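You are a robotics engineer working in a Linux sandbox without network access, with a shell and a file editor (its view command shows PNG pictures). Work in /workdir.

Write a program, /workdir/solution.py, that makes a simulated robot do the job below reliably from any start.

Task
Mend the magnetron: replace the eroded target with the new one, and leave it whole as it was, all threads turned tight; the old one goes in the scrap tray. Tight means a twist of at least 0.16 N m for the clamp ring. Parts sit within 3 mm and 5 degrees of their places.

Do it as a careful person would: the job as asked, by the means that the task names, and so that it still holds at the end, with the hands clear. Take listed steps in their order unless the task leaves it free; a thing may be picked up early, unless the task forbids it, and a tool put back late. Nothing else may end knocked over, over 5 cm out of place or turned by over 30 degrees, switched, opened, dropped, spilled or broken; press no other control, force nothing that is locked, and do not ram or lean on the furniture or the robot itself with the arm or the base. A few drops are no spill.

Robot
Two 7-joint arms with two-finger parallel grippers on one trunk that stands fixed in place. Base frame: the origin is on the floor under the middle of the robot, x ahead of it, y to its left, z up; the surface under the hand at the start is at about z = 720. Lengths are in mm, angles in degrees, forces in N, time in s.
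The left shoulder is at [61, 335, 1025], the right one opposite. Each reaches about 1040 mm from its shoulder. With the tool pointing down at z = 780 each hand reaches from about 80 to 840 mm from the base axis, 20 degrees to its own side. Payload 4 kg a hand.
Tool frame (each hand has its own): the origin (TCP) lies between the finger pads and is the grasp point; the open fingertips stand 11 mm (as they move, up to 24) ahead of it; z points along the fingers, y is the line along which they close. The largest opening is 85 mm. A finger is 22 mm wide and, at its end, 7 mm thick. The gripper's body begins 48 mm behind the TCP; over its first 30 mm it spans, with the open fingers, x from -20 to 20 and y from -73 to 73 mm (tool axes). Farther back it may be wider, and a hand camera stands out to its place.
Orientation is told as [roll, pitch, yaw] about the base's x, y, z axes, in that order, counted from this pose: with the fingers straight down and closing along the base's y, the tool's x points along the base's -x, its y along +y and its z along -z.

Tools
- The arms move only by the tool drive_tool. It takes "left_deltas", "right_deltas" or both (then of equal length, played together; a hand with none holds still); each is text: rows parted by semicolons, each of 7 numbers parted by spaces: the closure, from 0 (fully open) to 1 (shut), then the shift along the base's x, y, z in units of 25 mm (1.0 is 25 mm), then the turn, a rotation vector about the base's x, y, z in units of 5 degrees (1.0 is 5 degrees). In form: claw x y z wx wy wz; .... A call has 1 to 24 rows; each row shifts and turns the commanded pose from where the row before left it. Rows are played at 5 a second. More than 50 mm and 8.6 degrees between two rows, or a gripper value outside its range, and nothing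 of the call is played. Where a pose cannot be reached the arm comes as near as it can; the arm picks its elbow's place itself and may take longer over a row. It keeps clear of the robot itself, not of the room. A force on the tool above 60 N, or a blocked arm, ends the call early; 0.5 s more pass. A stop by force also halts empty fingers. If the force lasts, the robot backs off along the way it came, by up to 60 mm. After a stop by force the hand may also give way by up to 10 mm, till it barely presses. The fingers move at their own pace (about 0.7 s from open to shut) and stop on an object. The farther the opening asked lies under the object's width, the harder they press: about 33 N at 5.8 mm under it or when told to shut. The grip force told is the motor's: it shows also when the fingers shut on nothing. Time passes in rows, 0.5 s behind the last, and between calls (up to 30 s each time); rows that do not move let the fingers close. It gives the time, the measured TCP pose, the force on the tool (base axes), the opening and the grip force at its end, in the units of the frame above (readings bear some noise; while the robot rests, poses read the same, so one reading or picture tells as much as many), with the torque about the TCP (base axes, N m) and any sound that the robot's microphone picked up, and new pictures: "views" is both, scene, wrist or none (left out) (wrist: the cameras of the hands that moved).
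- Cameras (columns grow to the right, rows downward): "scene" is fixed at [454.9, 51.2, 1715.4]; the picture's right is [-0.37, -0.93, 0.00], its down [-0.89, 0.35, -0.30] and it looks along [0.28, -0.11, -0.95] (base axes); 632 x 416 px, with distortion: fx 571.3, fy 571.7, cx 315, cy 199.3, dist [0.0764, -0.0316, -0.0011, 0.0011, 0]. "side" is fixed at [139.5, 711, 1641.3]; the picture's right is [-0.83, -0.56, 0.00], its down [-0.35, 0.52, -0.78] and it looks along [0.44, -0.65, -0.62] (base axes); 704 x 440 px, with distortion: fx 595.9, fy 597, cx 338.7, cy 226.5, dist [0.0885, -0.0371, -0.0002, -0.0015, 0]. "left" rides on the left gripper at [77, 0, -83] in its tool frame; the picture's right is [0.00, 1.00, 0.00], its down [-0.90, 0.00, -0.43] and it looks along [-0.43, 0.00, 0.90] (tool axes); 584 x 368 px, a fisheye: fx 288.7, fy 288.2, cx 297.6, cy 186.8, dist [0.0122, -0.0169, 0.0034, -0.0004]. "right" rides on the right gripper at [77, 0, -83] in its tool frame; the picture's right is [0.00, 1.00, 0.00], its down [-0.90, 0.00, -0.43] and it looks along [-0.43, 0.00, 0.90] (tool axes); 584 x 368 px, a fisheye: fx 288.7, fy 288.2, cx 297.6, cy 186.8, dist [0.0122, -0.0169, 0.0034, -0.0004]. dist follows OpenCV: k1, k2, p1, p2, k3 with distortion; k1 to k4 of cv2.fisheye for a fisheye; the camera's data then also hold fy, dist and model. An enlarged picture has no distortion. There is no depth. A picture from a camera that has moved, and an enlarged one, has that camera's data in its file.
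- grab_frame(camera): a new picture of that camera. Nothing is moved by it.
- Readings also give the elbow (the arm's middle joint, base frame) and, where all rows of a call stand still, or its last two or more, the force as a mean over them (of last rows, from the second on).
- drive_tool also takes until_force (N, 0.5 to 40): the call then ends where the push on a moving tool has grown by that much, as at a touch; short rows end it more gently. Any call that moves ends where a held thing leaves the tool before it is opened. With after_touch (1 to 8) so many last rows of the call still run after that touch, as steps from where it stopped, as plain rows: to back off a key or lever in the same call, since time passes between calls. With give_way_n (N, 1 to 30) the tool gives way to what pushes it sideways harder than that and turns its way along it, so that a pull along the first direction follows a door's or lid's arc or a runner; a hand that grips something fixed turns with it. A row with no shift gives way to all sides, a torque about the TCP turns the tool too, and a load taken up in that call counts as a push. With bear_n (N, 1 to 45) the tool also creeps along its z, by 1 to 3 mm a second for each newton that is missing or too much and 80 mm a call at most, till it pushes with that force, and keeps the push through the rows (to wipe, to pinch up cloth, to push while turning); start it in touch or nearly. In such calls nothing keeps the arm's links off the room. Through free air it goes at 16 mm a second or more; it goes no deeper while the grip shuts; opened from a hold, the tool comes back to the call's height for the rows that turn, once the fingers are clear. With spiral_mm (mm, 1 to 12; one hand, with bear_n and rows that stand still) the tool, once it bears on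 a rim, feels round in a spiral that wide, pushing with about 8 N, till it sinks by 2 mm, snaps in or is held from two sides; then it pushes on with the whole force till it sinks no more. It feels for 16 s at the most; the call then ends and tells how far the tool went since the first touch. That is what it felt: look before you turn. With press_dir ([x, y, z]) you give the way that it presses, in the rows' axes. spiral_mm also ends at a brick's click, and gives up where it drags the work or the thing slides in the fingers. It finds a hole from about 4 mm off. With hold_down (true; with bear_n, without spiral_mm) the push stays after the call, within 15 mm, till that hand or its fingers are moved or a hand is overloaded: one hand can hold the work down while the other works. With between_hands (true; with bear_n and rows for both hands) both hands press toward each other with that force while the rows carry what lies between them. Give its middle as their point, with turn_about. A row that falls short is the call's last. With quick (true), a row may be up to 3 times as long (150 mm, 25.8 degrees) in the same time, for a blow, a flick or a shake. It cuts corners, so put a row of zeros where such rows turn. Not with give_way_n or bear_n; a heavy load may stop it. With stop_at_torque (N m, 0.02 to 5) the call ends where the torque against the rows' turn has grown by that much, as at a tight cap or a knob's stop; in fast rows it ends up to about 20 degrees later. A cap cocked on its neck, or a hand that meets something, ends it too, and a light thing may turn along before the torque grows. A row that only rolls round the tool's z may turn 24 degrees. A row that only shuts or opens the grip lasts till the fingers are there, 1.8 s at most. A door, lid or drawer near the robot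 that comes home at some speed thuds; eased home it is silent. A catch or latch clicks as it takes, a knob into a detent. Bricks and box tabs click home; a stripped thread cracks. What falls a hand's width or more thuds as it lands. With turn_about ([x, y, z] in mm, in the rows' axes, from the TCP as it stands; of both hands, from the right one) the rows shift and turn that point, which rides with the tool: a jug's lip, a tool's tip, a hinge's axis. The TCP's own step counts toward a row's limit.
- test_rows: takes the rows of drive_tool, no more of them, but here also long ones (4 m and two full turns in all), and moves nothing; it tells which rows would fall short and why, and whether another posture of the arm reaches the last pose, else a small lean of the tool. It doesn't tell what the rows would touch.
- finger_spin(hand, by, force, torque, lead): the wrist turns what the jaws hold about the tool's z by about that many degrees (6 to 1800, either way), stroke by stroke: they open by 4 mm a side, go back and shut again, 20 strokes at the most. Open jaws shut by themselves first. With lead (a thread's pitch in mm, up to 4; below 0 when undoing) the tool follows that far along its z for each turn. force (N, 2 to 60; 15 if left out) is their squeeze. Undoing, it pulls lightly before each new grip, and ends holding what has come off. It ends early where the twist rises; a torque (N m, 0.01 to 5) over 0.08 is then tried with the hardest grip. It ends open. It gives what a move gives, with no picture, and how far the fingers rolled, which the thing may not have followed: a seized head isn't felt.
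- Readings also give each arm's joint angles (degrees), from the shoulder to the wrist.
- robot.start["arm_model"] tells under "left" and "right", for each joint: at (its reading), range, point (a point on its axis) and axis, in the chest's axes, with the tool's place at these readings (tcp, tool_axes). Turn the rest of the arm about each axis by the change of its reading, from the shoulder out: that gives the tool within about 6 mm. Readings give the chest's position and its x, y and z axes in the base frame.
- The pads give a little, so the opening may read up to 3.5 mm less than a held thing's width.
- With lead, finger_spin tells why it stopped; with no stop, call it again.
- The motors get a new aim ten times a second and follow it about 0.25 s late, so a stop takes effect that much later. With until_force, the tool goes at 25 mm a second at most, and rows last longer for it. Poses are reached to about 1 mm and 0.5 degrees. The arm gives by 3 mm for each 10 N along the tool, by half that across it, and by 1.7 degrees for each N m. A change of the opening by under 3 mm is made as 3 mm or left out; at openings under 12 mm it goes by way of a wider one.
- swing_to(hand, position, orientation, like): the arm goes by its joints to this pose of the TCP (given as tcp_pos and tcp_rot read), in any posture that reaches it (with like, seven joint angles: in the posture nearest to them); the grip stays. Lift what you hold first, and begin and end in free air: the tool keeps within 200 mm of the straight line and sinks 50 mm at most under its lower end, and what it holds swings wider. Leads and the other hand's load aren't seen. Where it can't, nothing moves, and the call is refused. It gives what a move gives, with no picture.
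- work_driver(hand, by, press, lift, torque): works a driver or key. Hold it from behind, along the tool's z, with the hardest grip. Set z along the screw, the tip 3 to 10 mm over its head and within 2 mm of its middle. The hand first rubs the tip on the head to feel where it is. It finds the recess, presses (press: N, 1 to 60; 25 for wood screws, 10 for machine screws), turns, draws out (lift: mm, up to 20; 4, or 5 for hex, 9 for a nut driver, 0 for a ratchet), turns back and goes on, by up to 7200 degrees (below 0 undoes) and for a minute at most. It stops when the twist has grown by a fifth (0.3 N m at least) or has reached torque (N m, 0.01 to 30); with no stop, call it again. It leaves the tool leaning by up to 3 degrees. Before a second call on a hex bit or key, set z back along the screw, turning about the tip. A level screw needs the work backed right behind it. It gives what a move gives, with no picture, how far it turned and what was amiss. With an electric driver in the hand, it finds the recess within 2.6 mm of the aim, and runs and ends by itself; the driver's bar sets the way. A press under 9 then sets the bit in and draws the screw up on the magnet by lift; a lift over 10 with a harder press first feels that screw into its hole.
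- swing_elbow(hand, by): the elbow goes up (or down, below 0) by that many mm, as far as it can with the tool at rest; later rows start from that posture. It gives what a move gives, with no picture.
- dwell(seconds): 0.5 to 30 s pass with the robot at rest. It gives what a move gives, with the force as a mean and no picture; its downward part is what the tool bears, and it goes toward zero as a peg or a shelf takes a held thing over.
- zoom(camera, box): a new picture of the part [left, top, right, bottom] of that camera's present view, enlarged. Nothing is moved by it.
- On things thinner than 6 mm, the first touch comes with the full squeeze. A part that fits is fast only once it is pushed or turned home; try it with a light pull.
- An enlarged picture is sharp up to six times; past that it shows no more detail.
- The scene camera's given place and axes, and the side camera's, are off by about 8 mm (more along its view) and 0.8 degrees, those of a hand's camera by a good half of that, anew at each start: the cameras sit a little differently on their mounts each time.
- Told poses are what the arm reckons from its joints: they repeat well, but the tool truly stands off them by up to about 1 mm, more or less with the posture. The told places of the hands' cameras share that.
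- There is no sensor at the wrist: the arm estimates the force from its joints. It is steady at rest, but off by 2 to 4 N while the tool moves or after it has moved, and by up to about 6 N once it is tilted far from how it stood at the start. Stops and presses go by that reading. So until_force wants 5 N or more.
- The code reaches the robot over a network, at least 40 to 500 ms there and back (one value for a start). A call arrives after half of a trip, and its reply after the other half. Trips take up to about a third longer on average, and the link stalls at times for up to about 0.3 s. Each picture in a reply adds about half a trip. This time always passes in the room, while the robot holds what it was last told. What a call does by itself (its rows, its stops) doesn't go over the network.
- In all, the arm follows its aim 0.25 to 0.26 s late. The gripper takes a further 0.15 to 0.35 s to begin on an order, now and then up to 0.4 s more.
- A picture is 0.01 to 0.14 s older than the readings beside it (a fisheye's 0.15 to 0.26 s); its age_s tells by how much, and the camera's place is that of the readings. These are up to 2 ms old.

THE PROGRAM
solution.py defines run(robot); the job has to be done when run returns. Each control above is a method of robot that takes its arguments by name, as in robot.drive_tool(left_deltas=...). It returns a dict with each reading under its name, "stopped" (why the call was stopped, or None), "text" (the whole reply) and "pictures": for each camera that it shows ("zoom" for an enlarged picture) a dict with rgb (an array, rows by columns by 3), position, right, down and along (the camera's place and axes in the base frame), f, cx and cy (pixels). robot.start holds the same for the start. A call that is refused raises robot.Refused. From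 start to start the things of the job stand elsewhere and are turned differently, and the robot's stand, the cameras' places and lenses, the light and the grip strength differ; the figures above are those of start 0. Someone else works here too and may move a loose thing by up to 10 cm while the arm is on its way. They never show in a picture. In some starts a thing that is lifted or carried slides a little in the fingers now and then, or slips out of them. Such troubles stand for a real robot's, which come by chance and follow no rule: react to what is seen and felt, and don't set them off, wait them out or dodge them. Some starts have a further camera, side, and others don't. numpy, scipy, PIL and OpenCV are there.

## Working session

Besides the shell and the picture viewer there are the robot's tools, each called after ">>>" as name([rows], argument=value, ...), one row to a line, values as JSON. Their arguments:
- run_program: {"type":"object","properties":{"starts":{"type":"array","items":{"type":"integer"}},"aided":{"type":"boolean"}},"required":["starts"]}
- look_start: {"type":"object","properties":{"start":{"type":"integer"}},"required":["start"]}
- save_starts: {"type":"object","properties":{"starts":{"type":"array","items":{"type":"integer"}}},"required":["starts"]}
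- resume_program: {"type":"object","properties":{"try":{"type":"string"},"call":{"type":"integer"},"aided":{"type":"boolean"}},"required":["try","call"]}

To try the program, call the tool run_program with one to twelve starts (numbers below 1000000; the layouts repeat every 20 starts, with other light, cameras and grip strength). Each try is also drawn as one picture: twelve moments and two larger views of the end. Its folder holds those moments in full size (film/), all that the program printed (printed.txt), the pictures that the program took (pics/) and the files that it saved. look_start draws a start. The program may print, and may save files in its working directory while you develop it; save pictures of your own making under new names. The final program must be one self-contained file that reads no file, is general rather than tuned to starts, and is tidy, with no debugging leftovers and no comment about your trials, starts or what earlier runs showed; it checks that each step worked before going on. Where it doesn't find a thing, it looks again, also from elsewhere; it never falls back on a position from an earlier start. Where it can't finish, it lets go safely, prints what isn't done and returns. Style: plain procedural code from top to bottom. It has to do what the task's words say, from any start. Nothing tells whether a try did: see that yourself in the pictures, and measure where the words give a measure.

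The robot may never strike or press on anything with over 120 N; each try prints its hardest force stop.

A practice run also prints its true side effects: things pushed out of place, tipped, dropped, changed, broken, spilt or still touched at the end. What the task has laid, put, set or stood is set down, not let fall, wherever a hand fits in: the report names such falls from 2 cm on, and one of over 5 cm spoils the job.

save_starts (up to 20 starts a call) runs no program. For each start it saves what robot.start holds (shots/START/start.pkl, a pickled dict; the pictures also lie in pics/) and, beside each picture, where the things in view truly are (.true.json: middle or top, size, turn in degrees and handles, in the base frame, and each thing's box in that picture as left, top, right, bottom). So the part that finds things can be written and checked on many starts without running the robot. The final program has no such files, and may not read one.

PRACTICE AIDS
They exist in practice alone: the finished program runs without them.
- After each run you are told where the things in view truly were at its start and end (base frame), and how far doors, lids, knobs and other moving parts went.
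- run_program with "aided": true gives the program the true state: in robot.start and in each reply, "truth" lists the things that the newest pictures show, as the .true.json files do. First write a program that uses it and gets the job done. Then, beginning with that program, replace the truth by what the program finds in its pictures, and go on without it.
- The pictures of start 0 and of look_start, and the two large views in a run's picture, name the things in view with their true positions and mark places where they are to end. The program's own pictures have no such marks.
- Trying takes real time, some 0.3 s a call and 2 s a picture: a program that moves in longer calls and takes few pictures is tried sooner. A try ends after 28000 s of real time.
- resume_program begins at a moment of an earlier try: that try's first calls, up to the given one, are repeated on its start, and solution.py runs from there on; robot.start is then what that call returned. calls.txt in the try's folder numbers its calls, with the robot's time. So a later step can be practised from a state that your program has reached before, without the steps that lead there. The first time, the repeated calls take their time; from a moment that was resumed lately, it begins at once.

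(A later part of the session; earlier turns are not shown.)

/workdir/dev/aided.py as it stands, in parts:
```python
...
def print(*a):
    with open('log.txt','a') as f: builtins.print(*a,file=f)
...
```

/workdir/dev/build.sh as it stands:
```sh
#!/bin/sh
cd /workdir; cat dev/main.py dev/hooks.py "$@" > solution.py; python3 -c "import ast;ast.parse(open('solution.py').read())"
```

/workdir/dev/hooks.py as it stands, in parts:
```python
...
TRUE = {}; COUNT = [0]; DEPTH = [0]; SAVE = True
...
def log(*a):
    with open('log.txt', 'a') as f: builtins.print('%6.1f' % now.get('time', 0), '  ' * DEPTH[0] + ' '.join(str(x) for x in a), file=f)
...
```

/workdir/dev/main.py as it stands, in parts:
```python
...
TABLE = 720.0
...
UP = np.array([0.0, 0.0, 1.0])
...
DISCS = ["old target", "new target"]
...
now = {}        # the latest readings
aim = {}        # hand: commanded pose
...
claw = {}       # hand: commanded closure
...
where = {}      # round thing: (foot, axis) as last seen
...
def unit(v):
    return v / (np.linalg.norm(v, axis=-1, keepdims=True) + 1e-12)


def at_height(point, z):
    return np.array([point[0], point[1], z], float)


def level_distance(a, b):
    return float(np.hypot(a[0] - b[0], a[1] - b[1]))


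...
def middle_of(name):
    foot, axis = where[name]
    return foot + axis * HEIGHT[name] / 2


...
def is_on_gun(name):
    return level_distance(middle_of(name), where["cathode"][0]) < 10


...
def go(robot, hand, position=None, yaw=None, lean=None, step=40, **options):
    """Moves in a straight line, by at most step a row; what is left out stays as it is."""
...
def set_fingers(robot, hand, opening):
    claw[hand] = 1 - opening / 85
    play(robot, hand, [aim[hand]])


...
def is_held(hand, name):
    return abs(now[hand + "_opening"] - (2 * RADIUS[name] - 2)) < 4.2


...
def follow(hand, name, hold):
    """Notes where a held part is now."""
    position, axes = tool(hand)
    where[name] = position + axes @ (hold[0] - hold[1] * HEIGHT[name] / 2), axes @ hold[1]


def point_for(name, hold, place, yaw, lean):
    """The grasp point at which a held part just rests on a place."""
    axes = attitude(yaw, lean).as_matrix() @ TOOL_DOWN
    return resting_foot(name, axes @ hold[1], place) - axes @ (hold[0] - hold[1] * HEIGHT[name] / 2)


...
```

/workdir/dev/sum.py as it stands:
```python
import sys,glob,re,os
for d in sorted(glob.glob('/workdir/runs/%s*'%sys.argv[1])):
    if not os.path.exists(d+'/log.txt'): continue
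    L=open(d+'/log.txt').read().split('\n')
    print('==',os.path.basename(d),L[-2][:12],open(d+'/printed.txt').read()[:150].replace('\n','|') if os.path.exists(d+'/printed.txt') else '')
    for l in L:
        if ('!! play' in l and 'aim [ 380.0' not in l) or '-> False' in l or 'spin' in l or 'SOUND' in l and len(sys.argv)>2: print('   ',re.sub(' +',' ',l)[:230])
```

>>> run_program(starts=[22,23,29,30,31,32], aided=true)

```text
start 22: the program ran to its end; ended at 497 s after 262 calls; force stops 0; side effects: none; picture: runs/018_start22/film.png
truly, at the start (base frame, mm): target middle [590.0, -60.0, 748.0], turned -90.0 degrees; ground shield middle [600.0, 110.0, 775.0], turned -90.0 degrees; gun chimney middle [600.0, 110.0, 815.0], turned -90.0 degrees; clamp ring middle [600.0, 110.0, 784.0], turned -90.0 degrees; eroded target middle [600.0, 110.0, 786.0], turned -90.0 degrees; scrap top [604.0, 247.0, 724.0], turned -95.0 degrees; thumb nut middle [555.0, 460.0, 726.0], turned -90.0 degrees; thumb nut middle [555.0, 525.0, 726.0], turned -90.0 degrees; water cap middle [640.0, 490.0, 731.0], turned -90.0 degrees; scrap tray middle [604.0, 247.0, 732.0], turned -95.0 degrees; ceramic insulator middle [555.0, 595.0, 729.0], turned -90.0 degrees; coated wafer middle [555.0, -300.0, 755.0], turned 0.0 degrees; emitter block middle [630.0, 605.0, 727.0], turned -86.0 degrees; dummy wafer middle [585.0, -300.0, 755.0], turned 0.0 degrees; baffle disc middle [615.0, -300.0, 755.0], turned 0.0 degrees; ceramic insulator middle [555.0, 655.0, 729.0], turned -90.0 degrees
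truly, at the end (base frame, mm): target middle [600.0, 110.0, 786.0], turned -90.0 degrees; ground shield middle [600.0, 109.0, 775.0], turned -90.0 degrees; gun chimney middle [600.0, 110.0, 815.0], turned -90.0 degrees; clamp ring middle [600.0, 110.0, 784.0], turned -90.0 degrees; eroded target middle [603.0, 245.0, 728.0], turned -88.0 degrees; scrap top [604.0, 247.0, 724.0], turned -95.0 degrees; coated wafer middle [555.0, -300.0, 755.0], turned 0.0 degrees; thumb nut middle [555.0, 460.0, 726.0], turned -90.0 degrees; thumb nut middle [555.0, 525.0, 726.0], turned -90.0 degrees; dummy wafer middle [585.0, -300.0, 755.0], turned 0.0 degrees; baffle disc middle [615.0, -300.0, 755.0], turned 0.0 degrees; ceramic insulator middle [555.0, 595.0, 729.0], turned -90.0 degrees; water cap middle [640.0, 490.0, 731.0], turned -90.0 degrees; coated wafer middle [645.0, -300.0, 755.0], turned 0.0 degrees; coated wafer middle [675.0, -300.0, 755.0], turned 0.0 degrees; ceramic insulator middle [555.0, 655.0, 729.0], turned -90.0 degrees
The magnetron has its new target and is whole again; the eroded one is in the scrap tray.

start 23: the program ran to its end; ended at 589 s after 297 calls; force stops 0; side effects: none; picture: runs/018_start23/film.png
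truly, at the start (base frame, mm): target middle [540.0, -210.0, 748.0], turned -90.0 degrees; ground shield middle [550.0, -40.0, 775.0], turned -90.0 degrees; gun chimney middle [550.0, -40.0, 815.0], turned -90.0 degrees; clamp ring middle [550.0, -40.0, 784.0], turned -90.0 degrees; eroded target middle [550.0, -40.0, 786.0], turned -90.0 degrees; scrap top [533.0, 149.0, 724.0], turned -65.0 degrees; scrap tray middle [533.0, 149.0, 732.0], turned -65.0 degrees; coated wafer middle [505.0, -450.0, 755.0], turned 0.0 degrees; dummy wafer middle [535.0, -450.0, 755.0], turned 0.0 degrees; baffle disc middle [565.0, -450.0, 755.0], turned 0.0 degrees; thumb nut middle [505.0, 310.0, 726.0], turned -90.0 degrees; coated wafer middle [595.0, -450.0, 755.0], turned 0.0 degrees; coated wafer middle [625.0, -450.0, 755.0], turned 0.0 degrees; thumb nut middle [505.0, 375.0, 726.0], turned -90.0 degrees; water cap middle [590.0, 340.0, 731.0], turned -90.0 degrees
truly, at the end (base frame, mm): target middle [550.0, -40.0, 786.0], turned -90.0 degrees; ground shield middle [551.0, -40.0, 775.0], turned -91.0 degrees; gun chimney middle [551.0, -40.0, 815.0], turned -90.0 degrees; clamp ring middle [550.0, -40.0, 784.0], turned -89.0 degrees; eroded target middle [533.0, 148.0, 728.0], turned -90.0 degrees; scrap top [533.0, 149.0, 724.0], turned -65.0 degrees; coated wafer middle [505.0, -450.0, 755.0], turned 0.0 degrees; dummy wafer middle [535.0, -450.0, 755.0], turned 0.0 degrees; baffle disc middle [565.0, -450.0, 755.0], turned 0.0 degrees; ceramic insulator middle [505.0, 445.0, 729.0], turned -90.0 degrees; thumb nut middle [505.0, 375.0, 726.0], turned -90.0 degrees; ceramic insulator middle [505.0, 505.0, 729.0], turned -90.0 degrees; coated wafer middle [595.0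, -450.0, 755.0], turned 0.0 degrees; thumb nut middle [505.0, 310.0, 726.0], turned -90.0 degrees; coated wafer middle [625.0, -450.0, 755.0], turned 0.0 degrees; emitter block middle [580.0, 455.0, 727.0], turned -86.0 degrees
The magnetron has its new target and is whole again; the eroded one is in the scrap tray.

start 29: the program ran to its end; ended at 510 s after 261 calls; force stops 0; side effects: none; picture: runs/018_start29/film.png
truly, at the start (base frame, mm): target middle [590.0, -110.0, 748.0], turned -90.0 degrees; ground shield middle [600.0, 60.0, 775.0], turned -90.0 degrees; gun chimney middle [600.0, 60.0, 815.0], turned -90.0 degrees; clamp ring middle [600.0, 60.0, 784.0], turned -90.0 degrees; eroded target middle [600.0, 60.0, 786.0], turned -90.0 degrees; scrap top [588.0, 214.0, 724.0], turned -119.0 degrees; thumb nut middle [555.0, 410.0, 726.0], turned -90.0 degrees; scrap tray middle [588.0, 214.0, 732.0], turned -119.0 degrees; thumb nut middle [555.0, 475.0, 726.0], turned -90.0 degrees; coated wafer middle [555.0, -350.0, 755.0], turned 0.0 degrees; water cap middle [640.0, 440.0, 731.0], turned -90.0 degrees; dummy wafer middle [585.0, -350.0, 755.0], turned 0.0 degrees; baffle disc middle [615.0, -350.0, 755.0], turned 0.0 degrees; ceramic insulator middle [555.0, 545.0, 729.0], turned -90.0 degrees; coated wafer middle [645.0, -350.0, 755.0], turned 0.0 degrees
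truly, at the end (base frame, mm): target middle [600.0, 60.0, 786.0], turned -90.0 degrees; ground shield middle [601.0, 60.0, 775.0], turned -90.0 degrees; gun chimney middle [601.0, 60.0, 815.0], turned -90.0 degrees; clamp ring middle [600.0, 60.0, 784.0], turned -88.0 degrees; eroded target middle [587.0, 209.0, 728.0], turned -90.0 degrees; scrap top [588.0, 214.0, 724.0], turned -119.0 degrees; coated wafer middle [555.0, -350.0, 755.0], turned 0.0 degrees; dummy wafer middle [585.0, -350.0, 755.0], turned 0.0 degrees; thumb nut middle [555.0, 410.0, 726.0], turned -90.0 degrees; thumb nut middle [555.0, 475.0, 726.0], turned -90.0 degrees; baffle disc middle [615.0, -350.0, 755.0], turned 0.0 degrees; ceramic insulator middle [555.0, 545.0, 729.0], turned -90.0 degrees; coated wafer middle [645.0, -350.0, 755.0], turned 0.0 degrees; water cap middle [640.0, 440.0, 731.0], turned -90.0 degrees; ceramic insulator middle [555.0, 605.0, 729.0], turned -90.0 degrees; coated wafer middle [675.0, -350.0, 755.0], turned 0.0 degrees
The magnetron has its new target and is whole again; the eroded one is in the scrap tray.

start 30: the program ran to its end; ended at 567 s after 295 calls; force stops 0; side effects: none; picture: runs/018_start30/film.png
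truly, at the start (base frame, mm): target middle [640.0, -110.0, 748.0], turned -90.0 degrees; ground shield middle [650.0, 60.0, 775.0], turned -90.0 degrees; gun chimney middle [650.0, 60.0, 815.0], turned -90.0 degrees; clamp ring middle [650.0, 60.0, 784.0], turned -90.0 degrees; eroded target middle [650.0, 60.0, 786.0], turned -90.0 degrees; scrap top [679.0, 222.0, 724.0], turned -107.0 degrees; thumb nut middle [605.0, 410.0, 726.0], turned -90.0 degrees; thumb nut middle [605.0, 475.0, 726.0], turned -90.0 degrees; scrap tray middle [679.0, 222.0, 732.0], turned -107.0 degrees; water cap middle [690.0, 440.0, 731.0], turned -90.0 degrees; ceramic insulator middle [605.0, 545.0, 729.0], turned -90.0 degrees; emitter block middle [680.0, 555.0, 727.0], turned -86.0 degrees; coated wafer middle [605.0, -350.0, 755.0], turned 0.0 degrees; ceramic insulator middle [605.0, 605.0, 729.0], turned -90.0 degrees
truly, at the end (base frame, mm): target middle [650.0, 60.0, 786.0], turned -90.0 degrees; ground shield middle [651.0, 60.0, 775.0], turned -91.0 degrees; gun chimney middle [650.0, 60.0, 815.0], turned -90.0 degrees; clamp ring middle [650.0, 60.0, 784.0], turned -86.0 degrees; eroded target middle [675.0, 217.0, 728.0], turned -91.0 degrees; scrap top [679.0, 222.0, 724.0], turned -107.0 degrees; coated wafer middle [605.0, -350.0, 755.0], turned 0.0 degrees; thumb nut middle [605.0, 410.0, 726.0], turned -90.0 degrees; dummy wafer middle [635.0, -350.0, 755.0], turned 0.0 degrees; thumb nut middle [605.0, 475.0, 726.0], turned -90.0 degrees; ceramic insulator middle [605.0, 545.0, 729.0], turned -90.0 degrees; baffle disc middle [665.0, -350.0, 755.0], turned 0.0 degrees; ceramic insulator middle [605.0, 605.0, 729.0], turned -90.0 degrees; coated wafer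 middle [695.0, -350.0, 755.0], turned 0.0 degrees; water cap middle [690.0, 440.0, 731.0], turned -90.0 degrees; coated wafer middle [725.0, -350.0, 755.0], turned 0.0 degrees
The magnetron has its new target and is whole again; the eroded one is in the scrap tray.

start 31: the program ran to its end; ended at 594 s after 321 calls; force stops 0; side effects: none; picture: runs/018_start31/film.png
truly, at the start (base frame, mm): target middle [640.0, -260.0, 748.0], turned -90.0 degrees; ground shield middle [650.0, -90.0, 775.0], turned -90.0 degrees; gun chimney middle [650.0, -90.0, 815.0], turned -90.0 degrees; clamp ring middle [650.0, -90.0, 784.0], turned -90.0 degrees; eroded target middle [650.0, -90.0, 786.0], turned -90.0 degrees; scrap top [664.0, 78.0, 724.0], turned -83.0 degrees; thumb nut middle [605.0, 260.0, 726.0], turned -90.0 degrees; scrap tray middle [664.0, 78.0, 732.0], turned -83.0 degrees; thumb nut middle [605.0, 325.0, 726.0], turned -90.0 degrees; water cap middle [690.0, 290.0, 731.0], turned -90.0 degrees; ceramic insulator middle [605.0, 395.0, 729.0], turned -90.0 degrees; coated wafer middle [605.0, -500.0, 755.0], turned 0.0 degrees; dummy wafer middle [635.0, -500.0, 755.0], turned 0.0 degrees; emitter block middle [680.0, 405.0, 727.0], turned -86.0 degrees; ceramic insulator middle [605.0, 455.0, 729.0], turned -90.0 degrees; baffle disc middle [665.0, -500.0, 755.0], turned 0.0 degrees
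truly, at the end (base frame, mm): target middle [650.0, -90.0, 786.0], turned -88.0 degrees; ground shield middle [650.0, -90.0, 775.0], turned -90.0 degrees; gun chimney middle [650.0, -90.0, 815.0], turned -90.0 degrees; clamp ring middle [650.0, -90.0, 784.0], turned -87.0 degrees; eroded target middle [663.0, 76.0, 728.0], turned -95.0 degrees; scrap top [664.0, 78.0, 724.0], turned -83.0 degrees; coated wafer middle [605.0, -500.0, 755.0], turned 0.0 degrees; ceramic insulator middle [605.0, 455.0, 729.0], turned -90.0 degrees; dummy wafer middle [635.0, -500.0, 755.0], turned 0.0 degrees; ceramic insulator middle [605.0, 395.0, 729.0], turned -90.0 degrees; thumb nut middle [605.0, 325.0, 726.0], turned -90.0 degrees; baffle disc middle [665.0, -500.0, 755.0], turned 0.0 degrees; thumb nut middle [605.0, 260.0, 726.0], turned -90.0 degrees; coated wafer middle [695.0, -500.0, 755.0], turned 0.0 degrees; emitter block middle [680.0, 405.0, 727.0], turned -86.0 degrees; coated wafer middle [725.0, -500.0, 755.0], turned 0.0 degrees
The magnetron has its new target and is whole again; the eroded one is in the scrap tray.

start 32: the program ran to its end; ended at 574 s after 301 calls; force stops 0; side effects: none; picture: runs/018_start32/film.png
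truly, at the start (base frame, mm): target middle [540.0, -210.0, 748.0], turned -90.0 degrees; ground shield middle [550.0, -40.0, 775.0], turned -90.0 degrees; gun chimney middle [550.0, -40.0, 815.0], turned -90.0 degrees; clamp ring middle [550.0, -40.0, 784.0], turned -90.0 degrees; eroded target middle [550.0, -40.0, 786.0], turned -90.0 degrees; scrap top [477.0, 132.0, 724.0], turned -120.0 degrees; scrap tray middle [477.0, 132.0, 732.0], turned -120.0 degrees; thumb nut middle [505.0, 310.0, 726.0], turned -90.0 degrees; coated wafer middle [505.0, -450.0, 755.0], turned 0.0 degrees; dummy wafer middle [535.0, -450.0, 755.0], turned 0.0 degrees; water cap middle [590.0, 340.0, 731.0], turned -90.0 degrees; baffle disc middle [565.0, -450.0, 755.0], turned 0.0 degrees; coated wafer middle [595.0, -450.0, 755.0], turned 0.0 degrees; thumb nut middle [505.0, 375.0, 726.0], turned -90.0 degrees; coated wafer middle [625.0, -450.0, 755.0], turned 0.0 degrees; ceramic insulator middle [505.0, 445.0, 729.0], turned -90.0 degrees
truly, at the end (base frame, mm): target middle [550.0, -40.0, 786.0], turned -90.0 degrees; ground shield middle [551.0, -40.0, 775.0], turned -90.0 degrees; gun chimney middle [551.0, -39.0, 815.0], turned -90.0 degrees; clamp ring middle [550.0, -40.0, 784.0], turned -98.0 degrees; eroded target middle [476.0, 128.0, 728.0], turned -90.0 degrees; scrap top [477.0, 132.0, 724.0], turned -120.0 degrees; coated wafer middle [505.0, -450.0, 755.0], turned 0.0 degrees; dummy wafer middle [535.0, -450.0, 755.0], turned 0.0 degrees; baffle disc middle [565.0, -450.0, 755.0], turned 0.0 degrees; ceramic insulator middle [505.0, 445.0, 729.0], turned -90.0 degrees; thumb nut middle [505.0, 375.0, 726.0], turned -90.0 degrees; ceramic insulator middle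 [505.0, 505.0, 729.0], turned -90.0 degrees; coated wafer middle [595.0, -450.0, 755.0], turned 0.0 degrees; thumb nut middle [505.0, 310.0, 726.0], turned -90.0 degrees; coated wafer middle [625.0, -450.0, 755.0], turned 0.0 degrees; emitter block middle [580.0, 455.0, 727.0], turned -86.0 degrees
The magnetron has its new target and is whole again; the eroded one is in the scrap tray.
```

```bash
cd /workdir && cp dev/main.py dev/main_v1.py; python3 dev/sum.py 018 | cut -c1-215 | sed 's/the twist at the wrist rose to the torque asked for/T/; s/The magnetron has.*/OK/'; grep -h "stow\|calibrate ->" runs/018*/log.txt | sed 's/  */ /g' | cut -c1-120 | awk 'NR%2==0' | head -20; for s in 22 23 29 30 31 32; do grep -o "> deliver.*\|> calibrate.*" runs/018_start$s/log.txt | awk '{printf "%s:%s%s ", substr($2,1,1), substr($3,1,1), $4}'; echo; done; sed -n '/def tighten_ring/,/^def clamp/p' dev/main.py >/dev/null; grep -c . runs/018_start22/calls.txt; ls runs/018_start22 | grep -v ds_
```

```text
== 018_start22  496.6 END OK
     1.8 !! play left {} None err 0.5 aim [ 420.0 430.0 1050.0 30.0 0.0] [38.7, 16.4, 70.7, 96.9, -15.8, 77.8, -175.5]
     380.2 spin 114.0 T
     407.1 spin 1.0 T
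== 018_start23  588.4 END OK
     53.9 !! play left {} None err 1.9 aim [ 420.0 430.0 1050.0 30.0 0.0] [19.7, 11.1, 43.2, 96.4, -7.8, 75.7, 174.8]
     424.0 spin 103.0 T
     450.5 spin 1.0 T
     480.2 glance right shield -> False mid [ 461.2 -140.2 749.9] T0.4@15 TRUE [383.0, -123.0, 749.0] tilt 0 
     488.9 examine right shield [ 461.2 -140.2 749.9] -> False mid [ 461.2 -140.2 749.9] T0.4@15 TRUE [383.0, -123.0, 749.0] tilt 0 
== 018_start29  510.3 END OK
     390.8 spin 114.0 T
     417.8 spin 1.0 T
== 018_start30  566.5 END OK
     57.8 !! play left {} None err 0.8 aim [ 420.0 430.0 1050.0 30.0 0.0] [21.3, 10.9, 45.5, 96.6, -8.4, 75.7, 175.4]
     284.2 !! play left {'until_force': 25} stopped in row 3 (left hand): the held thing left the tool; the commanded pose is now the measured one err 0.0 aim [649.7 59.5 818.7 0.0 0.0] [6.9, 68.1, -54.3, 52.5, 50.5
     284.2 carry left old target ([ 0.2 0.0 20.8],T180.0@180) [674.9 216.7 724.0] 1.10 0 793.10 -> False op 0.0 F [0.0, 0.4, 0.7] p [649.7, 59.5, 818.7] r [0.2, 0.0, 0.0] j7 131.8 
     289.6 deliver -> False op 50.0 F [0.0, -0.8, 1.0] p [649.5, 59.1, 863.8] r [0.2, 0.0, 0.0] j7 133.6 
     289.6 glance left old target -> False mid [653.5 59.6 740.0] T90.0@0 TRUE [650.0, 60.0, 786.0] tilt 0 
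     444.2 spin 124.0 T
     472.0 spin 1.0 T
== 018_start31  593.7 END OK
     355.0 !! play right {'until_force': 25} stopped in row 6 (right hand): the held thing left the tool; the commanded pose is now the measured one err 0.0 aim [ 640.8 -259.6 795.6 -4.5 0.0] [-16.9, 63.1, -53.0, 72
     355.0 carry right new target ([-0.3 0.0 21.9],T179.9@0) [649.5 -89.6 782.3] -4.57 0 793.10 -> False op 0.0 F [1.3, 0.0, -1.3] p [640.8, -259.6, 795.6] r [0.1, 0.0, -4.5] j7 137.0 
     360.1 deliver -> False op 50.0 F [-0.7, -0.2, -1.6] p [640.7, -260.0, 841.0] r [0.1, 0.0, -4.5] j7 138.9 
     360.1 glance right new target -> False mid [ 645.1 -259.6 740.0] T90.0@0 TRUE [640.0, -260.0, 748.0] tilt 0 
     472.9 spin 103.0 T
     499.6 spin 2.0 T
== 018_start32  574.2 END OK
     49.0 !! play left {} None err 2.0 aim [ 420.0 430.0 1050.0 30.0 0.0] [18.4, 10.5, 42.0, 96.9, -7.8, 75.1, 174.8]
     403.1 spin 114.0 T
     430.6 spin 12.0 T
     459.7 glance right shield -> False mid [ 459.3 -138.8 749.9] T0.6@15 TRUE [374.0, -103.0, 749.0] tilt 0 
     467.4 examine right shield [ 459.3 -138.8 749.9] -> False mid [ 459.3 -138.8 749.9] T0.6@15 TRUE [374.0, -103.0, 749.0] tilt 0 
 25.8 stow right -> None [-68.6, 27.1, -78.6, 93.6, 26.6, 81.7, 137.4] 
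 496.6 stow left -> None [-68.4, 27.1, -78.9, 93.8, 27.0, 81.8, 136.5] 
 7.6 stow right -> None [-65.5, 21.4, -68.4, 93.8, 20.1, 78.7, 144.2] 
 60.2 stow left -> None [-68.5, 27.1, -79.0, 93.8, 27.0, 81.6, 136.6] 
 296.7 stow right -> None [-62.4, 19.3, -63.1, 93.9, 17.7, 78.0, 147.0] 
 588.4 stow right -> None [-61.8, 18.5, -61.2, 93.8, 16.3, 77.7, 148.5] 
 25.1 stow right -> None [-68.0, 27.2, -78.4, 93.3, 26.8, 82.1, 136.9] 
 510.3 stow left -> None [-56.0, 15.2, -51.3, 94.4, 12.0, 76.3, 153.2] 
 15.8 stow right -> None [-68.4, 27.0, -78.7, 93.7, 26.9, 81.7, 137.0] 
 64.1 stow left -> None [-68.3, 27.1, -78.5, 93.6, 26.7, 81.7, 136.9] 
 261.2 stow right -> None [-55.6, 15.6, -50.7, 93.9, 12.0, 76.5, 153.4] 
 566.5 stow right -> None [-68.5, 27.1, -79.0, 93.8, 27.0, 81.5, 136.8] 
 6.5 stow right -> None [-69.9, 33.1, -87.7, 93.8, 33.2, 85.4, 129.8] 
 34.5 calibrate -> None shift [ 1.4 -3.1 -1.3] rot [ 2.0 -3.0 0.0] gun [649.5 -89.6 720.0] 
 292.2 calibrate -> None shift [-2.5 1.7 5.2] rot [ 4.0 3.0 -0.0] gun [650.0 -89.9 720.0] 
 593.7 stow right -> None [-68.4, 27.0, -78.6, 93.7, 26.7, 81.7, 136.9] 
 7.2 stow right -> None [-68.1, 26.3, -77.5, 93.6, 26.0, 81.4, 137.8] 
 55.1 stow left -> None [-68.1, 27.1, -78.7, 93.5, 27.0, 82.0, 136.8] 
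 280.4 stow right -> None [-68.2, 27.4, -78.6, 93.4, 26.7, 82.0, 136.8] 
 574.2 stow right -> None [-62.4, 19.2, -62.6, 93.6, 17.3, 78.2, 147.5] 
c:l d:lchimney d:lshield d:lring d:lold d:lnew d:lring d:lshield d:lchimney 
c:l c:r d:rchimney d:rshield d:rring d:rold d:rnew d:rring d:rshield d:rchimney 
c:l d:lchimney d:lshield d:lring d:lold d:lnew d:lring d:lshield d:lchimney 
c:l c:r d:rchimney d:rshield d:rring d:lold d:lold d:rnew d:rring d:rshield d:rchimney 
c:r d:rchimney d:rshield d:rring d:rold c:l d:lold d:rnew d:rnew d:rring d:rshield d:rchimney 
c:l c:r d:rchimney d:rshield d:rring d:rold d:rnew d:rring d:rshield d:rchimney 
262
calls.txt
film
film.png
log.txt
pics
printed.txt
solution.py
```

```bash
cd /workdir && cat > dev/drops.py <<'E'

# ======== development: let parts fall on purpose
PLAN = {}; RNG = [None]; SALT = 0
_carry = carry
def carry(robot, hand, name, hold, place, yaw, lean, height):
    rng = RNG[0]; key = name, is_on_gun(name) or name == 'new target' and 'new' not in PLAN
    goal_gun = level_distance(place, where['cathode'][0]) < 5
    if not (is_on_gun(name) or goal_gun or name in DISCS) or PLAN.get((name, goal_gun), 0) >= 1 or height < TABLE + 40 or abs(aim[hand][4]) > 20:
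        return _carry(robot, hand, name, hold, place, yaw, lean, height)
    PLAN[name, goal_gun] = PLAN.get((name, goal_gun), 0) + 1
    lifted = point_for(name, hold, at_height(place, height), *aim[hand][3:])
    go(robot, hand, at_height(aim[hand], max(lifted[2], aim[hand][2])), step=5, until_force=25)
    end = point_for(name, hold, at_height(place, height), yaw, 0); start = aim[hand][:3]
    t = rng.uniform(0, 1); tilt = rng.choice([0, 0, 12, 25, 40]) * rng.choice([-1, 1])
    go(robot, hand, start + t * (end - start) + UP * abs(tilt) / 3, None, aim[hand][4] + tilt, step=15)
    follow(hand, name, hold)
    if is_held(hand, name):
        claw[hand] = 0
        go(robot, hand, aim[hand][:3] + 8 * unit(end - start), step=3)
        go(robot, hand, aim[hand][:3] + UP * 30, None, 0, step=15)
        set_fingers(robot, hand, 0)
    log('DROP', name, 'to gun' if goal_gun else 'off', 't %.2f tilt %d' % (t, tilt), middle_of(name))
    now['stopped'] = 'the held thing left the tool'
    return False
_run2 = run
def run(robot):
    PLAN.clear(); RNG[0] = np.random.default_rng(int(abs(np.sum(robot.start['left_tcp_pos'])) * 10) + SALT)
    _run2(robot)
E
cat > dev/dsum.py <<'E'
import sys,glob,re,os
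for d in sorted(glob.glob('/workdir/runs/%s*'%sys.argv[1])):
    if not os.path.exists(d+'/log.txt'): continue
    L=open(d+'/log.txt').read().split('\n')
    print('==',os.path.basename(d),L[-2][:12],open(d+'/printed.txt').read()[:70].replace('\n','|') if os.path.exists(d+'/printed.txt') else '')
    cur=None
    for l in L:
        t=l[:6].strip()
        if 'DROP' in l or 'left the tool' in l:
            if cur: print(cur)
            cur='  '+re.sub(' +',' ',l)[:46].split('[')[0].replace('DROP ','')+':'; first=True
        elif cur:
            m=re.search(r'(glance|examine|grasp) .*-> (True|False)',l)
            if m:
                k={'glance':'l','examine':'e','grasp':'g'}[m.group(1)]; cur+=k.upper() if m.group(2)=='True' else k
                tr=re.search(r'mid \[([^\]]*)\] T([\d.]+).*TRUE \[([^\]]*)\] tilt (\d+)',l)
                if tr and m.group(2)=='True':
                    a=[float(x) for x in tr.group(1).split()]; b=[float(x) for x in tr.group(3).split(',')]; e=sum((x-y)**2 for x,y in zip(a,b))**.5
                    if first: cur+='(%d,%d,%d T%s)'%(*b,tr.group(4)); first=False
                    if e>3.5: cur+='{err%d}'%e
            if 'likely_places' in l: cur+='W'
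            if '> deliver' in l: cur+='>'+('t' if 'turning' in l else 'D')
            if 'put ->' in l or 'END' in l: print(cur,t); cur=None
E
sh dev/build.sh dev/drops.py
```

```text
(no output)
```

>>> run_program(starts=[33,34,35,36,37,38], aided=true)

```text
start 33: the program ran to its end; ended at 740 s after 393 calls; force stops 0; side effects: none; picture: runs/019_start33/film.png
truly, at the start (base frame, mm): target middle [590.0, -110.0, 748.0], turned -90.0 degrees; ground shield middle [600.0, 60.0, 775.0], turned -90.0 degrees; gun chimney middle [600.0, 60.0, 815.0], turned -90.0 degrees; clamp ring middle [600.0, 60.0, 784.0], turned -90.0 degrees; eroded target middle [600.0, 60.0, 786.0], turned -90.0 degrees; scrap top [601.0, 276.0, 724.0], turned -126.0 degrees; scrap tray middle [601.0, 276.0, 732.0], turned -126.0 degrees; thumb nut middle [555.0, 410.0, 726.0], turned -90.0 degrees; coated wafer middle [555.0, -350.0, 755.0], turned 0.0 degrees; dummy wafer middle [585.0, -350.0, 755.0], turned 0.0 degrees; baffle disc middle [615.0, -350.0, 755.0], turned 0.0 degrees; thumb nut middle [555.0, 475.0, 726.0], turned -90.0 degrees; water cap middle [640.0, 440.0, 731.0], turned -90.0 degrees; coated wafer middle [645.0, -350.0, 755.0], turned 0.0 degrees; coated wafer middle [675.0, -350.0, 755.0], turned 0.0 degrees
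truly, at the end (base frame, mm): target middle [586.0, -40.0, 724.0], turned -89.0 degrees; ground shield middle [480.0, 11.0, 749.0], turned -110.0 degrees; gun chimney middle [248.0, 59.0, 737.0], turned -50.0 degrees; clamp ring middle [525.0, 98.0, 730.0], turned -92.0 degrees; eroded target middle [591.0, 270.0, 728.0], turned 86.0 degrees; scrap top [592.0, 271.0, 724.0], turned -128.0 degrees; coated wafer middle [555.0, -350.0, 755.0], turned 0.0 degrees; dummy wafer middle [585.0, -350.0, 755.0], turned 0.0 degrees; thumb nut middle [555.0, 410.0, 726.0], turned -90.0 degrees; thumb nut middle [555.0, 475.0, 726.0], turned -90.0 degrees; baffle disc middle [615.0, -350.0, 755.0], turned 0.0 degrees; ceramic insulator middle [555.0, 545.0, 729.0], turned -90.0 degrees; coated wafer middle [645.0, -350.0, 755.0], turned 0.0 degrees; water cap middle [640.0, 440.0, 731.0], turned -90.0 degrees; ceramic insulator middle [555.0, 605.0, 729.0], turned -90.0 degrees; scrap tray middle [592.0, 271.0, 732.0], turned -128.0 degrees
Stopped: the new target is out of reach. Not done: fit the new target and tighten the clamp ring; put back the ground shield; put back the chimney.

start 34: the program ran to its end; ended at 568 s after 329 calls; force stops 0; side effects: sg chimney on the floor; picture: runs/019_start34/film.png
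truly, at the start (base frame, mm): target middle [640.0, -160.0, 748.0], turned -90.0 degrees; ground shield middle [650.0, 10.0, 775.0], turned -90.0 degrees; gun chimney middle [650.0, 10.0, 815.0], turned -90.0 degrees; clamp ring middle [650.0, 10.0, 784.0], turned -90.0 degrees; eroded target middle [650.0, 10.0, 786.0], turned -90.0 degrees; scrap top [622.0, 181.0, 724.0], turned -87.0 degrees; coated wafer middle [605.0, -400.0, 755.0], turned 0.0 degrees; scrap tray middle [622.0, 181.0, 732.0], turned -87.0 degrees; dummy wafer middle [635.0, -400.0, 755.0], turned 0.0 degrees
truly, at the end (base frame, mm): target middle [640.0, -160.0, 748.0], turned -90.0 degrees; ground shield middle [650.0, 10.0, 775.0], turned -90.0 degrees; gun chimney middle [-284.0, -30.0, 26.0], turned -178.0 degrees; clamp ring middle [650.0, 10.0, 784.0], turned -90.0 degrees; eroded target middle [650.0, 10.0, 786.0], turned -90.0 degrees; scrap top [622.0, 181.0, 724.0], turned -87.0 degrees; coated wafer middle [605.0, -400.0, 755.0], turned 0.0 degrees; dummy wafer middle [635.0, -400.0, 755.0], turned 0.0 degrees; thumb nut middle [605.0, 425.0, 726.0], turned -90.0 degrees; ceramic insulator middle [605.0, 495.0, 729.0], turned -90.0 degrees; thumb nut middle [605.0, 360.0, 726.0], turned -90.0 degrees; ceramic insulator middle [605.0, 555.0, 729.0], turned -90.0 degrees; water cap middle [690.0, 390.0, 731.0], turned -90.0 degrees; emitter block middle [680.0, 505.0, 727.0], turned -86.0 degrees
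Stopped: the chimney is not to be seen. Not done: take off the chimney; take off the ground shield; unscrew the clamp ring; put the eroded target in the scrap tray; fit the new target and tighten the clamp ring; put back the ground shield; put back the chimney.

start 35: the program ran to its end; ended at 1778 s after 788 calls; force stops 1, the hardest at 69 N; side effects: none; picture: runs/019_start35/film.png
truly, at the start (base frame, mm): target middle [540.0, -110.0, 748.0], turned -90.0 degrees; ground shield middle [550.0, 60.0, 775.0], turned -90.0 degrees; gun chimney middle [550.0, 60.0, 815.0], turned -90.0 degrees; clamp ring middle [550.0, 60.0, 784.0], turned -90.0 degrees; eroded target middle [550.0, 60.0, 786.0], turned -90.0 degrees; scrap top [484.0, 263.0, 724.0], turned -106.0 degrees; scrap tray middle [484.0, 263.0, 732.0], turned -106.0 degrees; thumb nut middle [505.0, 410.0, 726.0], turned -90.0 degrees; water cap middle [590.0, 440.0, 731.0], turned -90.0 degrees; thumb nut middle [505.0, 475.0, 726.0], turned -90.0 degrees; coated wafer middle [505.0, -350.0, 755.0], turned 0.0 degrees; ceramic insulator middle [505.0, 545.0, 729.0], turned -90.0 degrees; dummy wafer middle [535.0, -350.0, 755.0], turned 0.0 degrees; baffle disc middle [565.0, -350.0, 755.0], turned 0.0 degrees; emitter block middle [580.0, 555.0, 727.0], turned -86.0 degrees; coated wafer middle [595.0, -350.0, 755.0], turned 0.0 degrees
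truly, at the end (base frame, mm): target middle [550.0, 60.0, 786.0], turned -123.0 degrees; ground shield middle [550.0, 60.0, 775.0], turned 44.0 degrees; gun chimney middle [550.0, 61.0, 815.0], turned -34.0 degrees; clamp ring middle [550.0, 60.0, 784.0], turned 9.0 degrees; eroded target middle [481.0, 259.0, 728.0], turned 106.0 degrees; scrap top [484.0, 263.0, 724.0], turned -106.0 degrees; coated wafer middle [505.0, -350.0, 755.0], turned 0.0 degrees; dummy wafer middle [535.0, -350.0, 755.0], turned 0.0 degrees; thumb nut middle [505.0, 410.0, 726.0], turned -90.0 degrees; thumb nut middle [505.0, 475.0, 726.0], turned -90.0 degrees; baffle disc middle [565.0, -350.0, 755.0], turned 0.0 degrees; ceramic insulator middle [505.0, 545.0, 729.0], turned -90.0 degrees; coated wafer middle [595.0, -350.0, 755.0], turned 0.0 degrees; water cap middle [590.0, 440.0, 731.0], turned -90.0 degrees; coated wafer middle [625.0, -350.0, 755.0], turned 0.0 degrees; scrap tray middle [484.0, 263.0, 732.0], turned -106.0 degrees
The magnetron has its new target and is whole again; the eroded one is in the scrap tray.

start 36: the program ran to its end; ended at 1524 s after 739 calls; force stops 0; side effects: none; picture: runs/019_start36/film.png
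truly, at the start (base frame, mm): target middle [540.0, -60.0, 748.0], turned -90.0 degrees; ground shield middle [550.0, 110.0, 775.0], turned -90.0 degrees; gun chimney middle [550.0, 110.0, 815.0], turned -90.0 degrees; clamp ring middle [550.0, 110.0, 784.0], turned -90.0 degrees; eroded target middle [550.0, 110.0, 786.0], turned -90.0 degrees; scrap top [484.0, 339.0, 724.0], turned -93.0 degrees; scrap tray middle [484.0, 339.0, 732.0], turned -93.0 degrees; thumb nut middle [505.0, 460.0, 726.0], turned -90.0 degrees; thumb nut middle [505.0, 525.0, 726.0], turned -90.0 degrees; water cap middle [590.0, 490.0, 731.0], turned -90.0 degrees; coated wafer middle [505.0, -300.0, 755.0], turned 0.0 degrees
truly, at the end (base frame, mm): target middle [550.0, 110.0, 786.0], turned -90.0 degrees; ground shield middle [316.0, 284.0, 750.0], turned -79.0 degrees; gun chimney middle [324.0, 66.0, 737.0], turned 33.0 degrees; clamp ring middle [550.0, 110.0, 784.0], turned -6.0 degrees; eroded target middle [482.0, 335.0, 728.0], turned -91.0 degrees; scrap top [484.0, 339.0, 724.0], turned -93.0 degrees; coated wafer middle [505.0, -300.0, 755.0], turned 0.0 degrees; thumb nut middle [505.0, 460.0, 726.0], turned -90.0 degrees; scrap tray middle [484.0, 339.0, 732.0], turned -93.0 degrees; dummy wafer middle [535.0, -300.0, 755.0], turned 0.0 degrees; thumb nut middle [505.0, 525.0, 726.0], turned -90.0 degrees; baffle disc middle [565.0, -300.0, 755.0], turned 0.0 degrees; water cap middle [590.0, 490.0, 731.0], turned -90.0 degrees; coated wafer middle [595.0, -300.0, 755.0], turned 0.0 degrees; ceramic insulator middle [505.0, 595.0, 729.0], turned -90.0 degrees; coated wafer middle [625.0, -300.0, 755.0], turned 0.0 degrees
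Stopped: the shield is not to be seen. Not done: put back the ground shield; put back the chimney.

start 37: the program ran to its end; ended at 1133 s after 527 calls; force stops 0; side effects: none; picture: runs/019_start37/film.png
truly, at the start (base frame, mm): target middle [540.0, -160.0, 748.0], turned -90.0 degrees; ground shield middle [550.0, 10.0, 775.0], turned -90.0 degrees; gun chimney middle [550.0, 10.0, 815.0], turned -90.0 degrees; clamp ring middle [550.0, 10.0, 784.0], turned -90.0 degrees; eroded target middle [550.0, 10.0, 786.0], turned -90.0 degrees; scrap top [576.0, 171.0, 724.0], turned -111.0 degrees; coated wafer middle [505.0, -400.0, 755.0], turned 0.0 degrees; dummy wafer middle [535.0, -400.0, 755.0], turned 0.0 degrees; baffle disc middle [565.0, -400.0, 755.0], turned 0.0 degrees; coated wafer middle [595.0, -400.0, 755.0], turned 0.0 degrees; coated wafer middle [625.0, -400.0, 755.0], turned 0.0 degrees; scrap tray middle [576.0, 171.0, 732.0], turned -111.0 degrees; magnetron leaflet middle [789.0, 21.0, 853.0], turned -91.0 degrees; thumb nut middle [505.0, 360.0, 726.0], turned -90.0 degrees; thumb nut middle [505.0, 425.0, 726.0], turned -90.0 degrees; water cap middle [590.0, 390.0, 731.0], turned -90.0 degrees
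truly, at the end (base frame, mm): target middle [540.0, -160.0, 748.0], turned -90.0 degrees; ground shield middle [281.0, -328.0, 750.0], turned -71.0 degrees; gun chimney middle [359.0, 108.0, 737.0], turned 37.0 degrees; clamp ring middle [550.0, 10.0, 784.0], turned -90.0 degrees; eroded target middle [550.0, 10.0, 786.0], turned -90.0 degrees; scrap top [576.0, 171.0, 724.0], turned -111.0 degrees; coated wafer middle [505.0, -400.0, 755.0], turned 0.0 degrees; dummy wafer middle [535.0, -400.0, 755.0], turned 0.0 degrees; baffle disc middle [565.0, -400.0, 755.0], turned 0.0 degrees; thumb nut middle [505.0, 425.0, 726.0], turned -90.0 degrees; ceramic insulator middle [505.0, 495.0, 729.0], turned -90.0 degrees; thumb nut middle [505.0, 360.0, 726.0], turned -90.0 degrees; coated wafer middle [595.0, -400.0, 755.0], turned 0.0 degrees; ceramic insulator middle [505.0, 555.0, 729.0], turned -90.0 degrees; coated wafer middle [625.0, -400.0, 755.0], turned 0.0 degrees; water cap middle [590.0, 390.0, 731.0], turned -90.0 degrees
Stopped: the shield is not to be seen. Not done: take off the ground shield; unscrew the clamp ring; put the eroded target in the scrap tray; fit the new target and tighten the clamp ring; put back the ground shield; put back the chimney.

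start 38: the program ran to its end; ended at 702 s after 370 calls; force stops 0; side effects: none; picture: runs/019_start38/film.png
truly, at the start (base frame, mm): target middle [540.0, -110.0, 748.0], turned -90.0 degrees; ground shield middle [550.0, 60.0, 775.0], turned -90.0 degrees; gun chimney middle [550.0, 60.0, 815.0], turned -90.0 degrees; clamp ring middle [550.0, 60.0, 784.0], turned -90.0 degrees; eroded target middle [550.0, 60.0, 786.0], turned -90.0 degrees; scrap top [418.0, 44.0, 724.0], turned -10.0 degrees; coated wafer middle [505.0, -350.0, 755.0], turned 0.0 degrees; dummy wafer middle [535.0, -350.0, 755.0], turned 0.0 degrees; baffle disc middle [565.0, -350.0, 755.0], turned 0.0 degrees; coated wafer middle [595.0, -350.0, 755.0], turned 0.0 degrees; coated wafer middle [625.0, -350.0, 755.0], turned 0.0 degrees; scrap tray middle [418.0, 44.0, 732.0], turned -10.0 degrees; thumb nut middle [505.0, 410.0, 726.0], turned -90.0 degrees; water cap middle [590.0, 440.0, 731.0], turned -90.0 degrees; sulfur crucible middle [700.0, -425.0, 731.0], turned -84.0 degrees; thumb nut middle [505.0, 475.0, 726.0], turned -90.0 degrees
truly, at the end (base frame, mm): target middle [570.0, -134.0, 727.0], turned -96.0 degrees; ground shield middle [543.0, -68.0, 749.0], turned -87.0 degrees; gun chimney middle [481.0, 169.0, 737.0], turned -70.0 degrees; clamp ring middle [550.0, 60.0, 784.0], turned -90.0 degrees; eroded target middle [550.0, 60.0, 786.0], turned -90.0 degrees; scrap top [418.0, 44.0, 724.0], turned -10.0 degrees; coated wafer middle [505.0, -350.0, 755.0], turned 0.0 degrees; dummy wafer middle [535.0, -350.0, 755.0], turned 0.0 degrees; thumb nut middle [505.0, 410.0, 726.0], turned -90.0 degrees; thumb nut middle [505.0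, 475.0, 726.0], turned -90.0 degrees; baffle disc middle [565.0, -350.0, 755.0], turned 0.0 degrees; ceramic insulator middle [505.0, 545.0, 729.0], turned -90.0 degrees; coated wafer middle [595.0, -350.0, 755.0], turned 0.0 degrees; water cap middle [590.0, 440.0, 731.0], turned -90.0 degrees; coated wafer middle [625.0, -350.0, 755.0], turned 0.0 degrees; ceramic insulator middle [505.0, 605.0, 729.0], turned -90.0 degrees
Stopped: the shield is not to be seen. Not done: take off the ground shield; unscrew the clamp ring; put the eroded target in the scrap tray; fit the new target and tighten the clamp ring; put back the ground shield; put back the chimney.
```

```bash
cd /workdir && python3 dev/dsum.py 019 | cut -c1-260; grep -h "!! play" runs/019*/log.txt | grep -v "aim \[ 420\|spiral" | sed 's/  */ /g; s/; the commanded pose is now the measured one//' | cut -c1-200 | head -30
```

```text
== 019_start33  740.1 END Stopped: the new target is out of reach. Not done: fit the new target 
   82.4 chimney off t 0.35 tilt -12 :leWEG>tlEG>tlE(379,60,746 T85)G>tL 220.9
   245.2 shield off t 0.04 tilt 25 :leWeWE(347,65,749 T0)G>DL 392.3
   482.5 ring off t 0.63 tilt 0 :lE(525,98,730 T0) 500.5
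   523.8 old target off t 0.67 tilt 12 :lE(592,179,739 T90)glEG>tlEG>tLG>DL 670.3
   697.5 new target to gun t 0.54 tilt 25 :lE(586,-40,724 T0) 740.1
== 019_start34  567.6 END Stopped: the chimney is not to be seen. Not done: take off the chimney
   113.7 chimney off t 0.08 tilt 12 :leWeeWeWeeeeWWeeWeeWeeWeWeeWee 567.6
== 019_start35 1777.3 END The magnetron has its new target and is whole again; the eroded one is
   98.2 chimney off t 0.87 tilt -25 :lE(463,105,746 T85)G>tlEG>tL 193.3
   222.9 shield off t 0.24 tilt -40 :leWeeWE(297,-43,749 T0)G>DL 413.4
   511.1 ring off t 0.96 tilt -12 :lE(445,-43,730 T0) 528.9
   556.5 old target off t 0.11 tilt 12 :leWE(522,166,724 T180)G>DL 636.6
   667.1 new target to gun t 0.15 tilt -40 :lE(550,-89,737 T49)G>tlEG>tLG>DL 812.0
   841.5 ring to gun t 0.13 tilt -25 :leWE(564,-30,730 T180)G>tlEG>tlEG>tLG>DL 1040.4
  1238.5 shield to gun t 0.69 tilt 40 :leWeeeWE(398,171,750 T90)G>tlEG>tLG>DL 1495.3
  1538.9 chimney to gun t 0.45 tilt 40 :leWeWEG>tlE(290,40,737 T180)G>tlEG>tLG>DL 1773.3
== 019_start36 1524.1 END Stopped: the shield is not to be seen. Not done: put back the ground s
   103.2 chimney off t 0.50 tilt 0 :leWeeWE(403,160,737 T180)G>tlEG>tlEG>tL 300.0
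   327.1 shield off t 0.77 tilt -25 :lE(462,125,749 T0)G>DL 384.0
   472.3 ring off t 0.06 tilt 0 :leWE(458,61,730 T180)G>tlEG>tlEG>tL 633.7
   657.5 old target off t 0.30 tilt 0 :lE(529,179,724 T0)G>DL 704.9
   735.4 new target to gun t 0.98 tilt -40 :leWE(660,87,724 T0)G>DL 799.5
   828.2 ring to gun t 0.78 tilt 0 :leWE(496,-10,730 T0)G>DL 903.4
  1031.5 shield to gun t 0.61 tilt 0 :leWeWeWeeWeeWWeWeWeeWeWe 1524.1
== 019_start37 1132.6 END Stopped: the shield is not to be seen. Not done: take off the ground s
   92.4 chimney off t 0.87 tilt -40 :lE(420,27,746 T85)G>t
   130.9 !! play left {} stopped in row 23 (left:leWWeeeeWE(257,-5,737 T180)G>tlEG>tlEG>tL 436.2
   464.5 shield off t 0.48 tilt 40 :lE(479,-11,757 T71)G>tlEglEglE
   649.9 !! play right {} stopped in row 1 (righ:gleWWWeWeeeWWeWeWeWeeWeWe 1132.6
== 019_start38  701.5 END Stopped: the shield is not to be seen. Not done: take off the ground s
   82.5 chimney off t 0.71 tilt 0 :lE(506,138,737 T0)G>D
   110.1 !! play left {'until_force': 25} stoppe:leWE(470,161,737 T0)G>DL 167.4
   191.2 shield off t 0.86 tilt -25 :leWeeWeeWWeWeWeeWeWeWeWeWe 701.5
 692.0 !! play left {} None err 25.5 aim [595.3 -18.6 826.9 0.0 25.0] [29.7, 82.3, -50.1, 3.9, 39.4, 109.7, 144.8]
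 693.8 !! play left {} None err 25.5 aim [595.7 -10.6 826.9 0.0 25.0] [26.4, 80.1, -50.6, 12.0, 38.7, 106.3, 142.3]
 695.6 !! play left {} None err 24.8 aim [595.7 -10.6 856.9 0.0 0.0] [16.0, 60.6, -51.4, 62.1, 51.2, 71.9, 116.7]
 697.5 !! play left {} None err 25.3 aim [595.7 -10.6 856.9 0.0 0.0] [16.0, 60.6, -51.4, 62.0, 51.2, 71.9, 116.7]
 701.9 !! play left {} None err 25.3 aim [595.7 -10.6 856.9 0.0 0.0] [16.0, 60.6, -51.4, 62.0, 51.2, 71.9, 116.7]
 703.1 !! play left {} None err 25.5 aim [595.7 -10.6 901.9 0.0 0.0] [16.5, 57.8, -52.4, 58.6, 49.0, 76.8, 119.1]
 706.2 !! play left {} None err 24.9 aim [590.1 -43.8 885.0 90.0 0.0] [31.7, 65.2, -34.4, 33.2, 35.8, 92.1, 40.1]
 707.1 !! play left {} None err 25.1 aim [590.1 -43.8 885.0 90.0 0.0] [31.7, 65.1, -34.5, 33.4, 35.8, 92.0, 40.2]
 714.3 !! play left {} None err 25.9 aim [590.1 -43.8 885.0 90.0 0.0] [31.4, 64.8, -34.7, 34.5, 35.9, 91.2, 39.6]
 715.2 !! play left {} None err 25.5 aim [590.1 -43.8 885.0 90.0 0.0] [31.5, 64.8, -34.6, 34.2, 35.9, 91.4, 39.6]
 756.4 !! play left {} None err 29.4 aim [ 331.0 -237.1 779.9 30.2 -40.0] [74.2, 72.7, -16.5, 49.6, 52.9, 83.1, 49.5]
 757.6 !! play left {} None err 114.3 aim [ 331.0 -237.1 870.0 30.2 -40.0] [74.2, 72.8, -16.5, 49.6, 52.9, 83.2, 49.6]
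 760.1 !! play left {} None err 114.2 aim [ 359.9 -220.3 870.0 0.0 0.0] [42.4, 66.5, -41.7, 62.8, 42.1, 64.6, 97.3]
 761.9 !! play left {} stopped in row 4 (left hand): the force on the tool passed its limit at 69 N (the readings are from after the stop) err 0.0 aim [ 376.7 -218.3 740.7 -0.3 -0.1] [43.7, 68.3, -40.
1233.7 !! play left {} None err 5.3 aim [527.6 53.9 859.5 0.0 40.0] [18.7, 75.6, -24.7, 23.1, 4.1, 118.0, 148.0]
1236.3 !! play left {} None err 5.8 aim [527.6 53.9 889.5 0.0 0.0] [18.2, 40.8, -22.1, 80.1, 15.9, 61.7, 137.2]
1238.5 !! play left {} None err 5.8 aim [527.6 53.9 889.5 0.0 0.0] [18.2, 40.8, -22.2, 80.1, 15.9, 61.7, 137.2]
1243.6 !! play left {} None err 5.8 aim [527.6 53.9 889.5 0.0 0.0] [18.2, 40.8, -22.2, 80.1, 15.9, 61.7, 137.2]
1245.3 !! play left {} None err 5.4 aim [527.6 53.9 934.5 0.0 0.0] [18.2, 38.2, -23.0, 76.0, 15.2, 68.4, 137.8]
1248.7 !! play left {} None err 6.1 aim [539.9 50.7 885.0 90.0 0.0] [30.8, 40.7, 0.2, 77.4, 0.3, 62.0, 59.1]
 130.9 !! play left {} stopped in row 23 (left hand): the held thing left the tool err 0.0 aim [358.7 28.6 843.4 147.7 1.7] [42.5, 29.9, -4.0, 109.1, 3.9, 39.4, -16.7]
 396.9 !! play left {} None err 12.5 aim [ 326.3 -202.2 844.3 30.8 -40.0] [-90.1, -60.0, -153.9, 62.2, 14.7, 72.1, 69.2]
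 399.1 !! play left {'until_force': 8} None err 84.5 aim [ 326.3 -202.2 760.8 30.8 -40.0] [-90.1, -59.9, -153.9, 62.2, 14.7, 72.1, 69.2]
 401.6 !! play left {'until_force': 6} None err 102.3 aim [ 326.3 -202.2 742.8 30.8 -40.0] [-90.0, -59.9, -153.9, 62.2, 14.7, 72.1, 69.2]
 406.6 !! play left {'until_force': 25} None err 100.6 aim [ 326.3 -202.2 844.3 30.8 -40.0] [-90.2, -53.3, -152.7, 56.5, 15.4, 82.5, 74.9]
 411.6 !! play left {} None err 101.4 aim [356.3 107.8 844.3 30.8 -40.0] [-85.2, -21.5, -139.4, 120.4, 34.0, 46.5, 68.0]
 564.8 !! play right {'until_force': 10} None err 34.6 aim [ 278.8 -323.5 755.9 -160.9 0.1] [-46.8, 62.8, -86.2, 145.2, 76.4, 66.0, -75.0]
 567.1 !! play right {} None err 46.2 aim [ 278.8 -323.5 755.9 -160.9 0.1] [-47.9, 61.0, -88.3, 144.5, 73.5, 66.0, -73.4]
 570.2 !! play right {} None err 47.0 aim [ 278.8 -323.5 755.9 -160.9 0.1] [-47.9, 60.6, -88.3, 144.5, 73.4, 65.8, -73.4]
 571.6 !! play right {} None err 34.8 aim [ 278.7 -323.5 800.9 -160.9 0.1] [-51.6, 56.5, -94.8, 141.8, 64.4, 67.5, -67.1]
```

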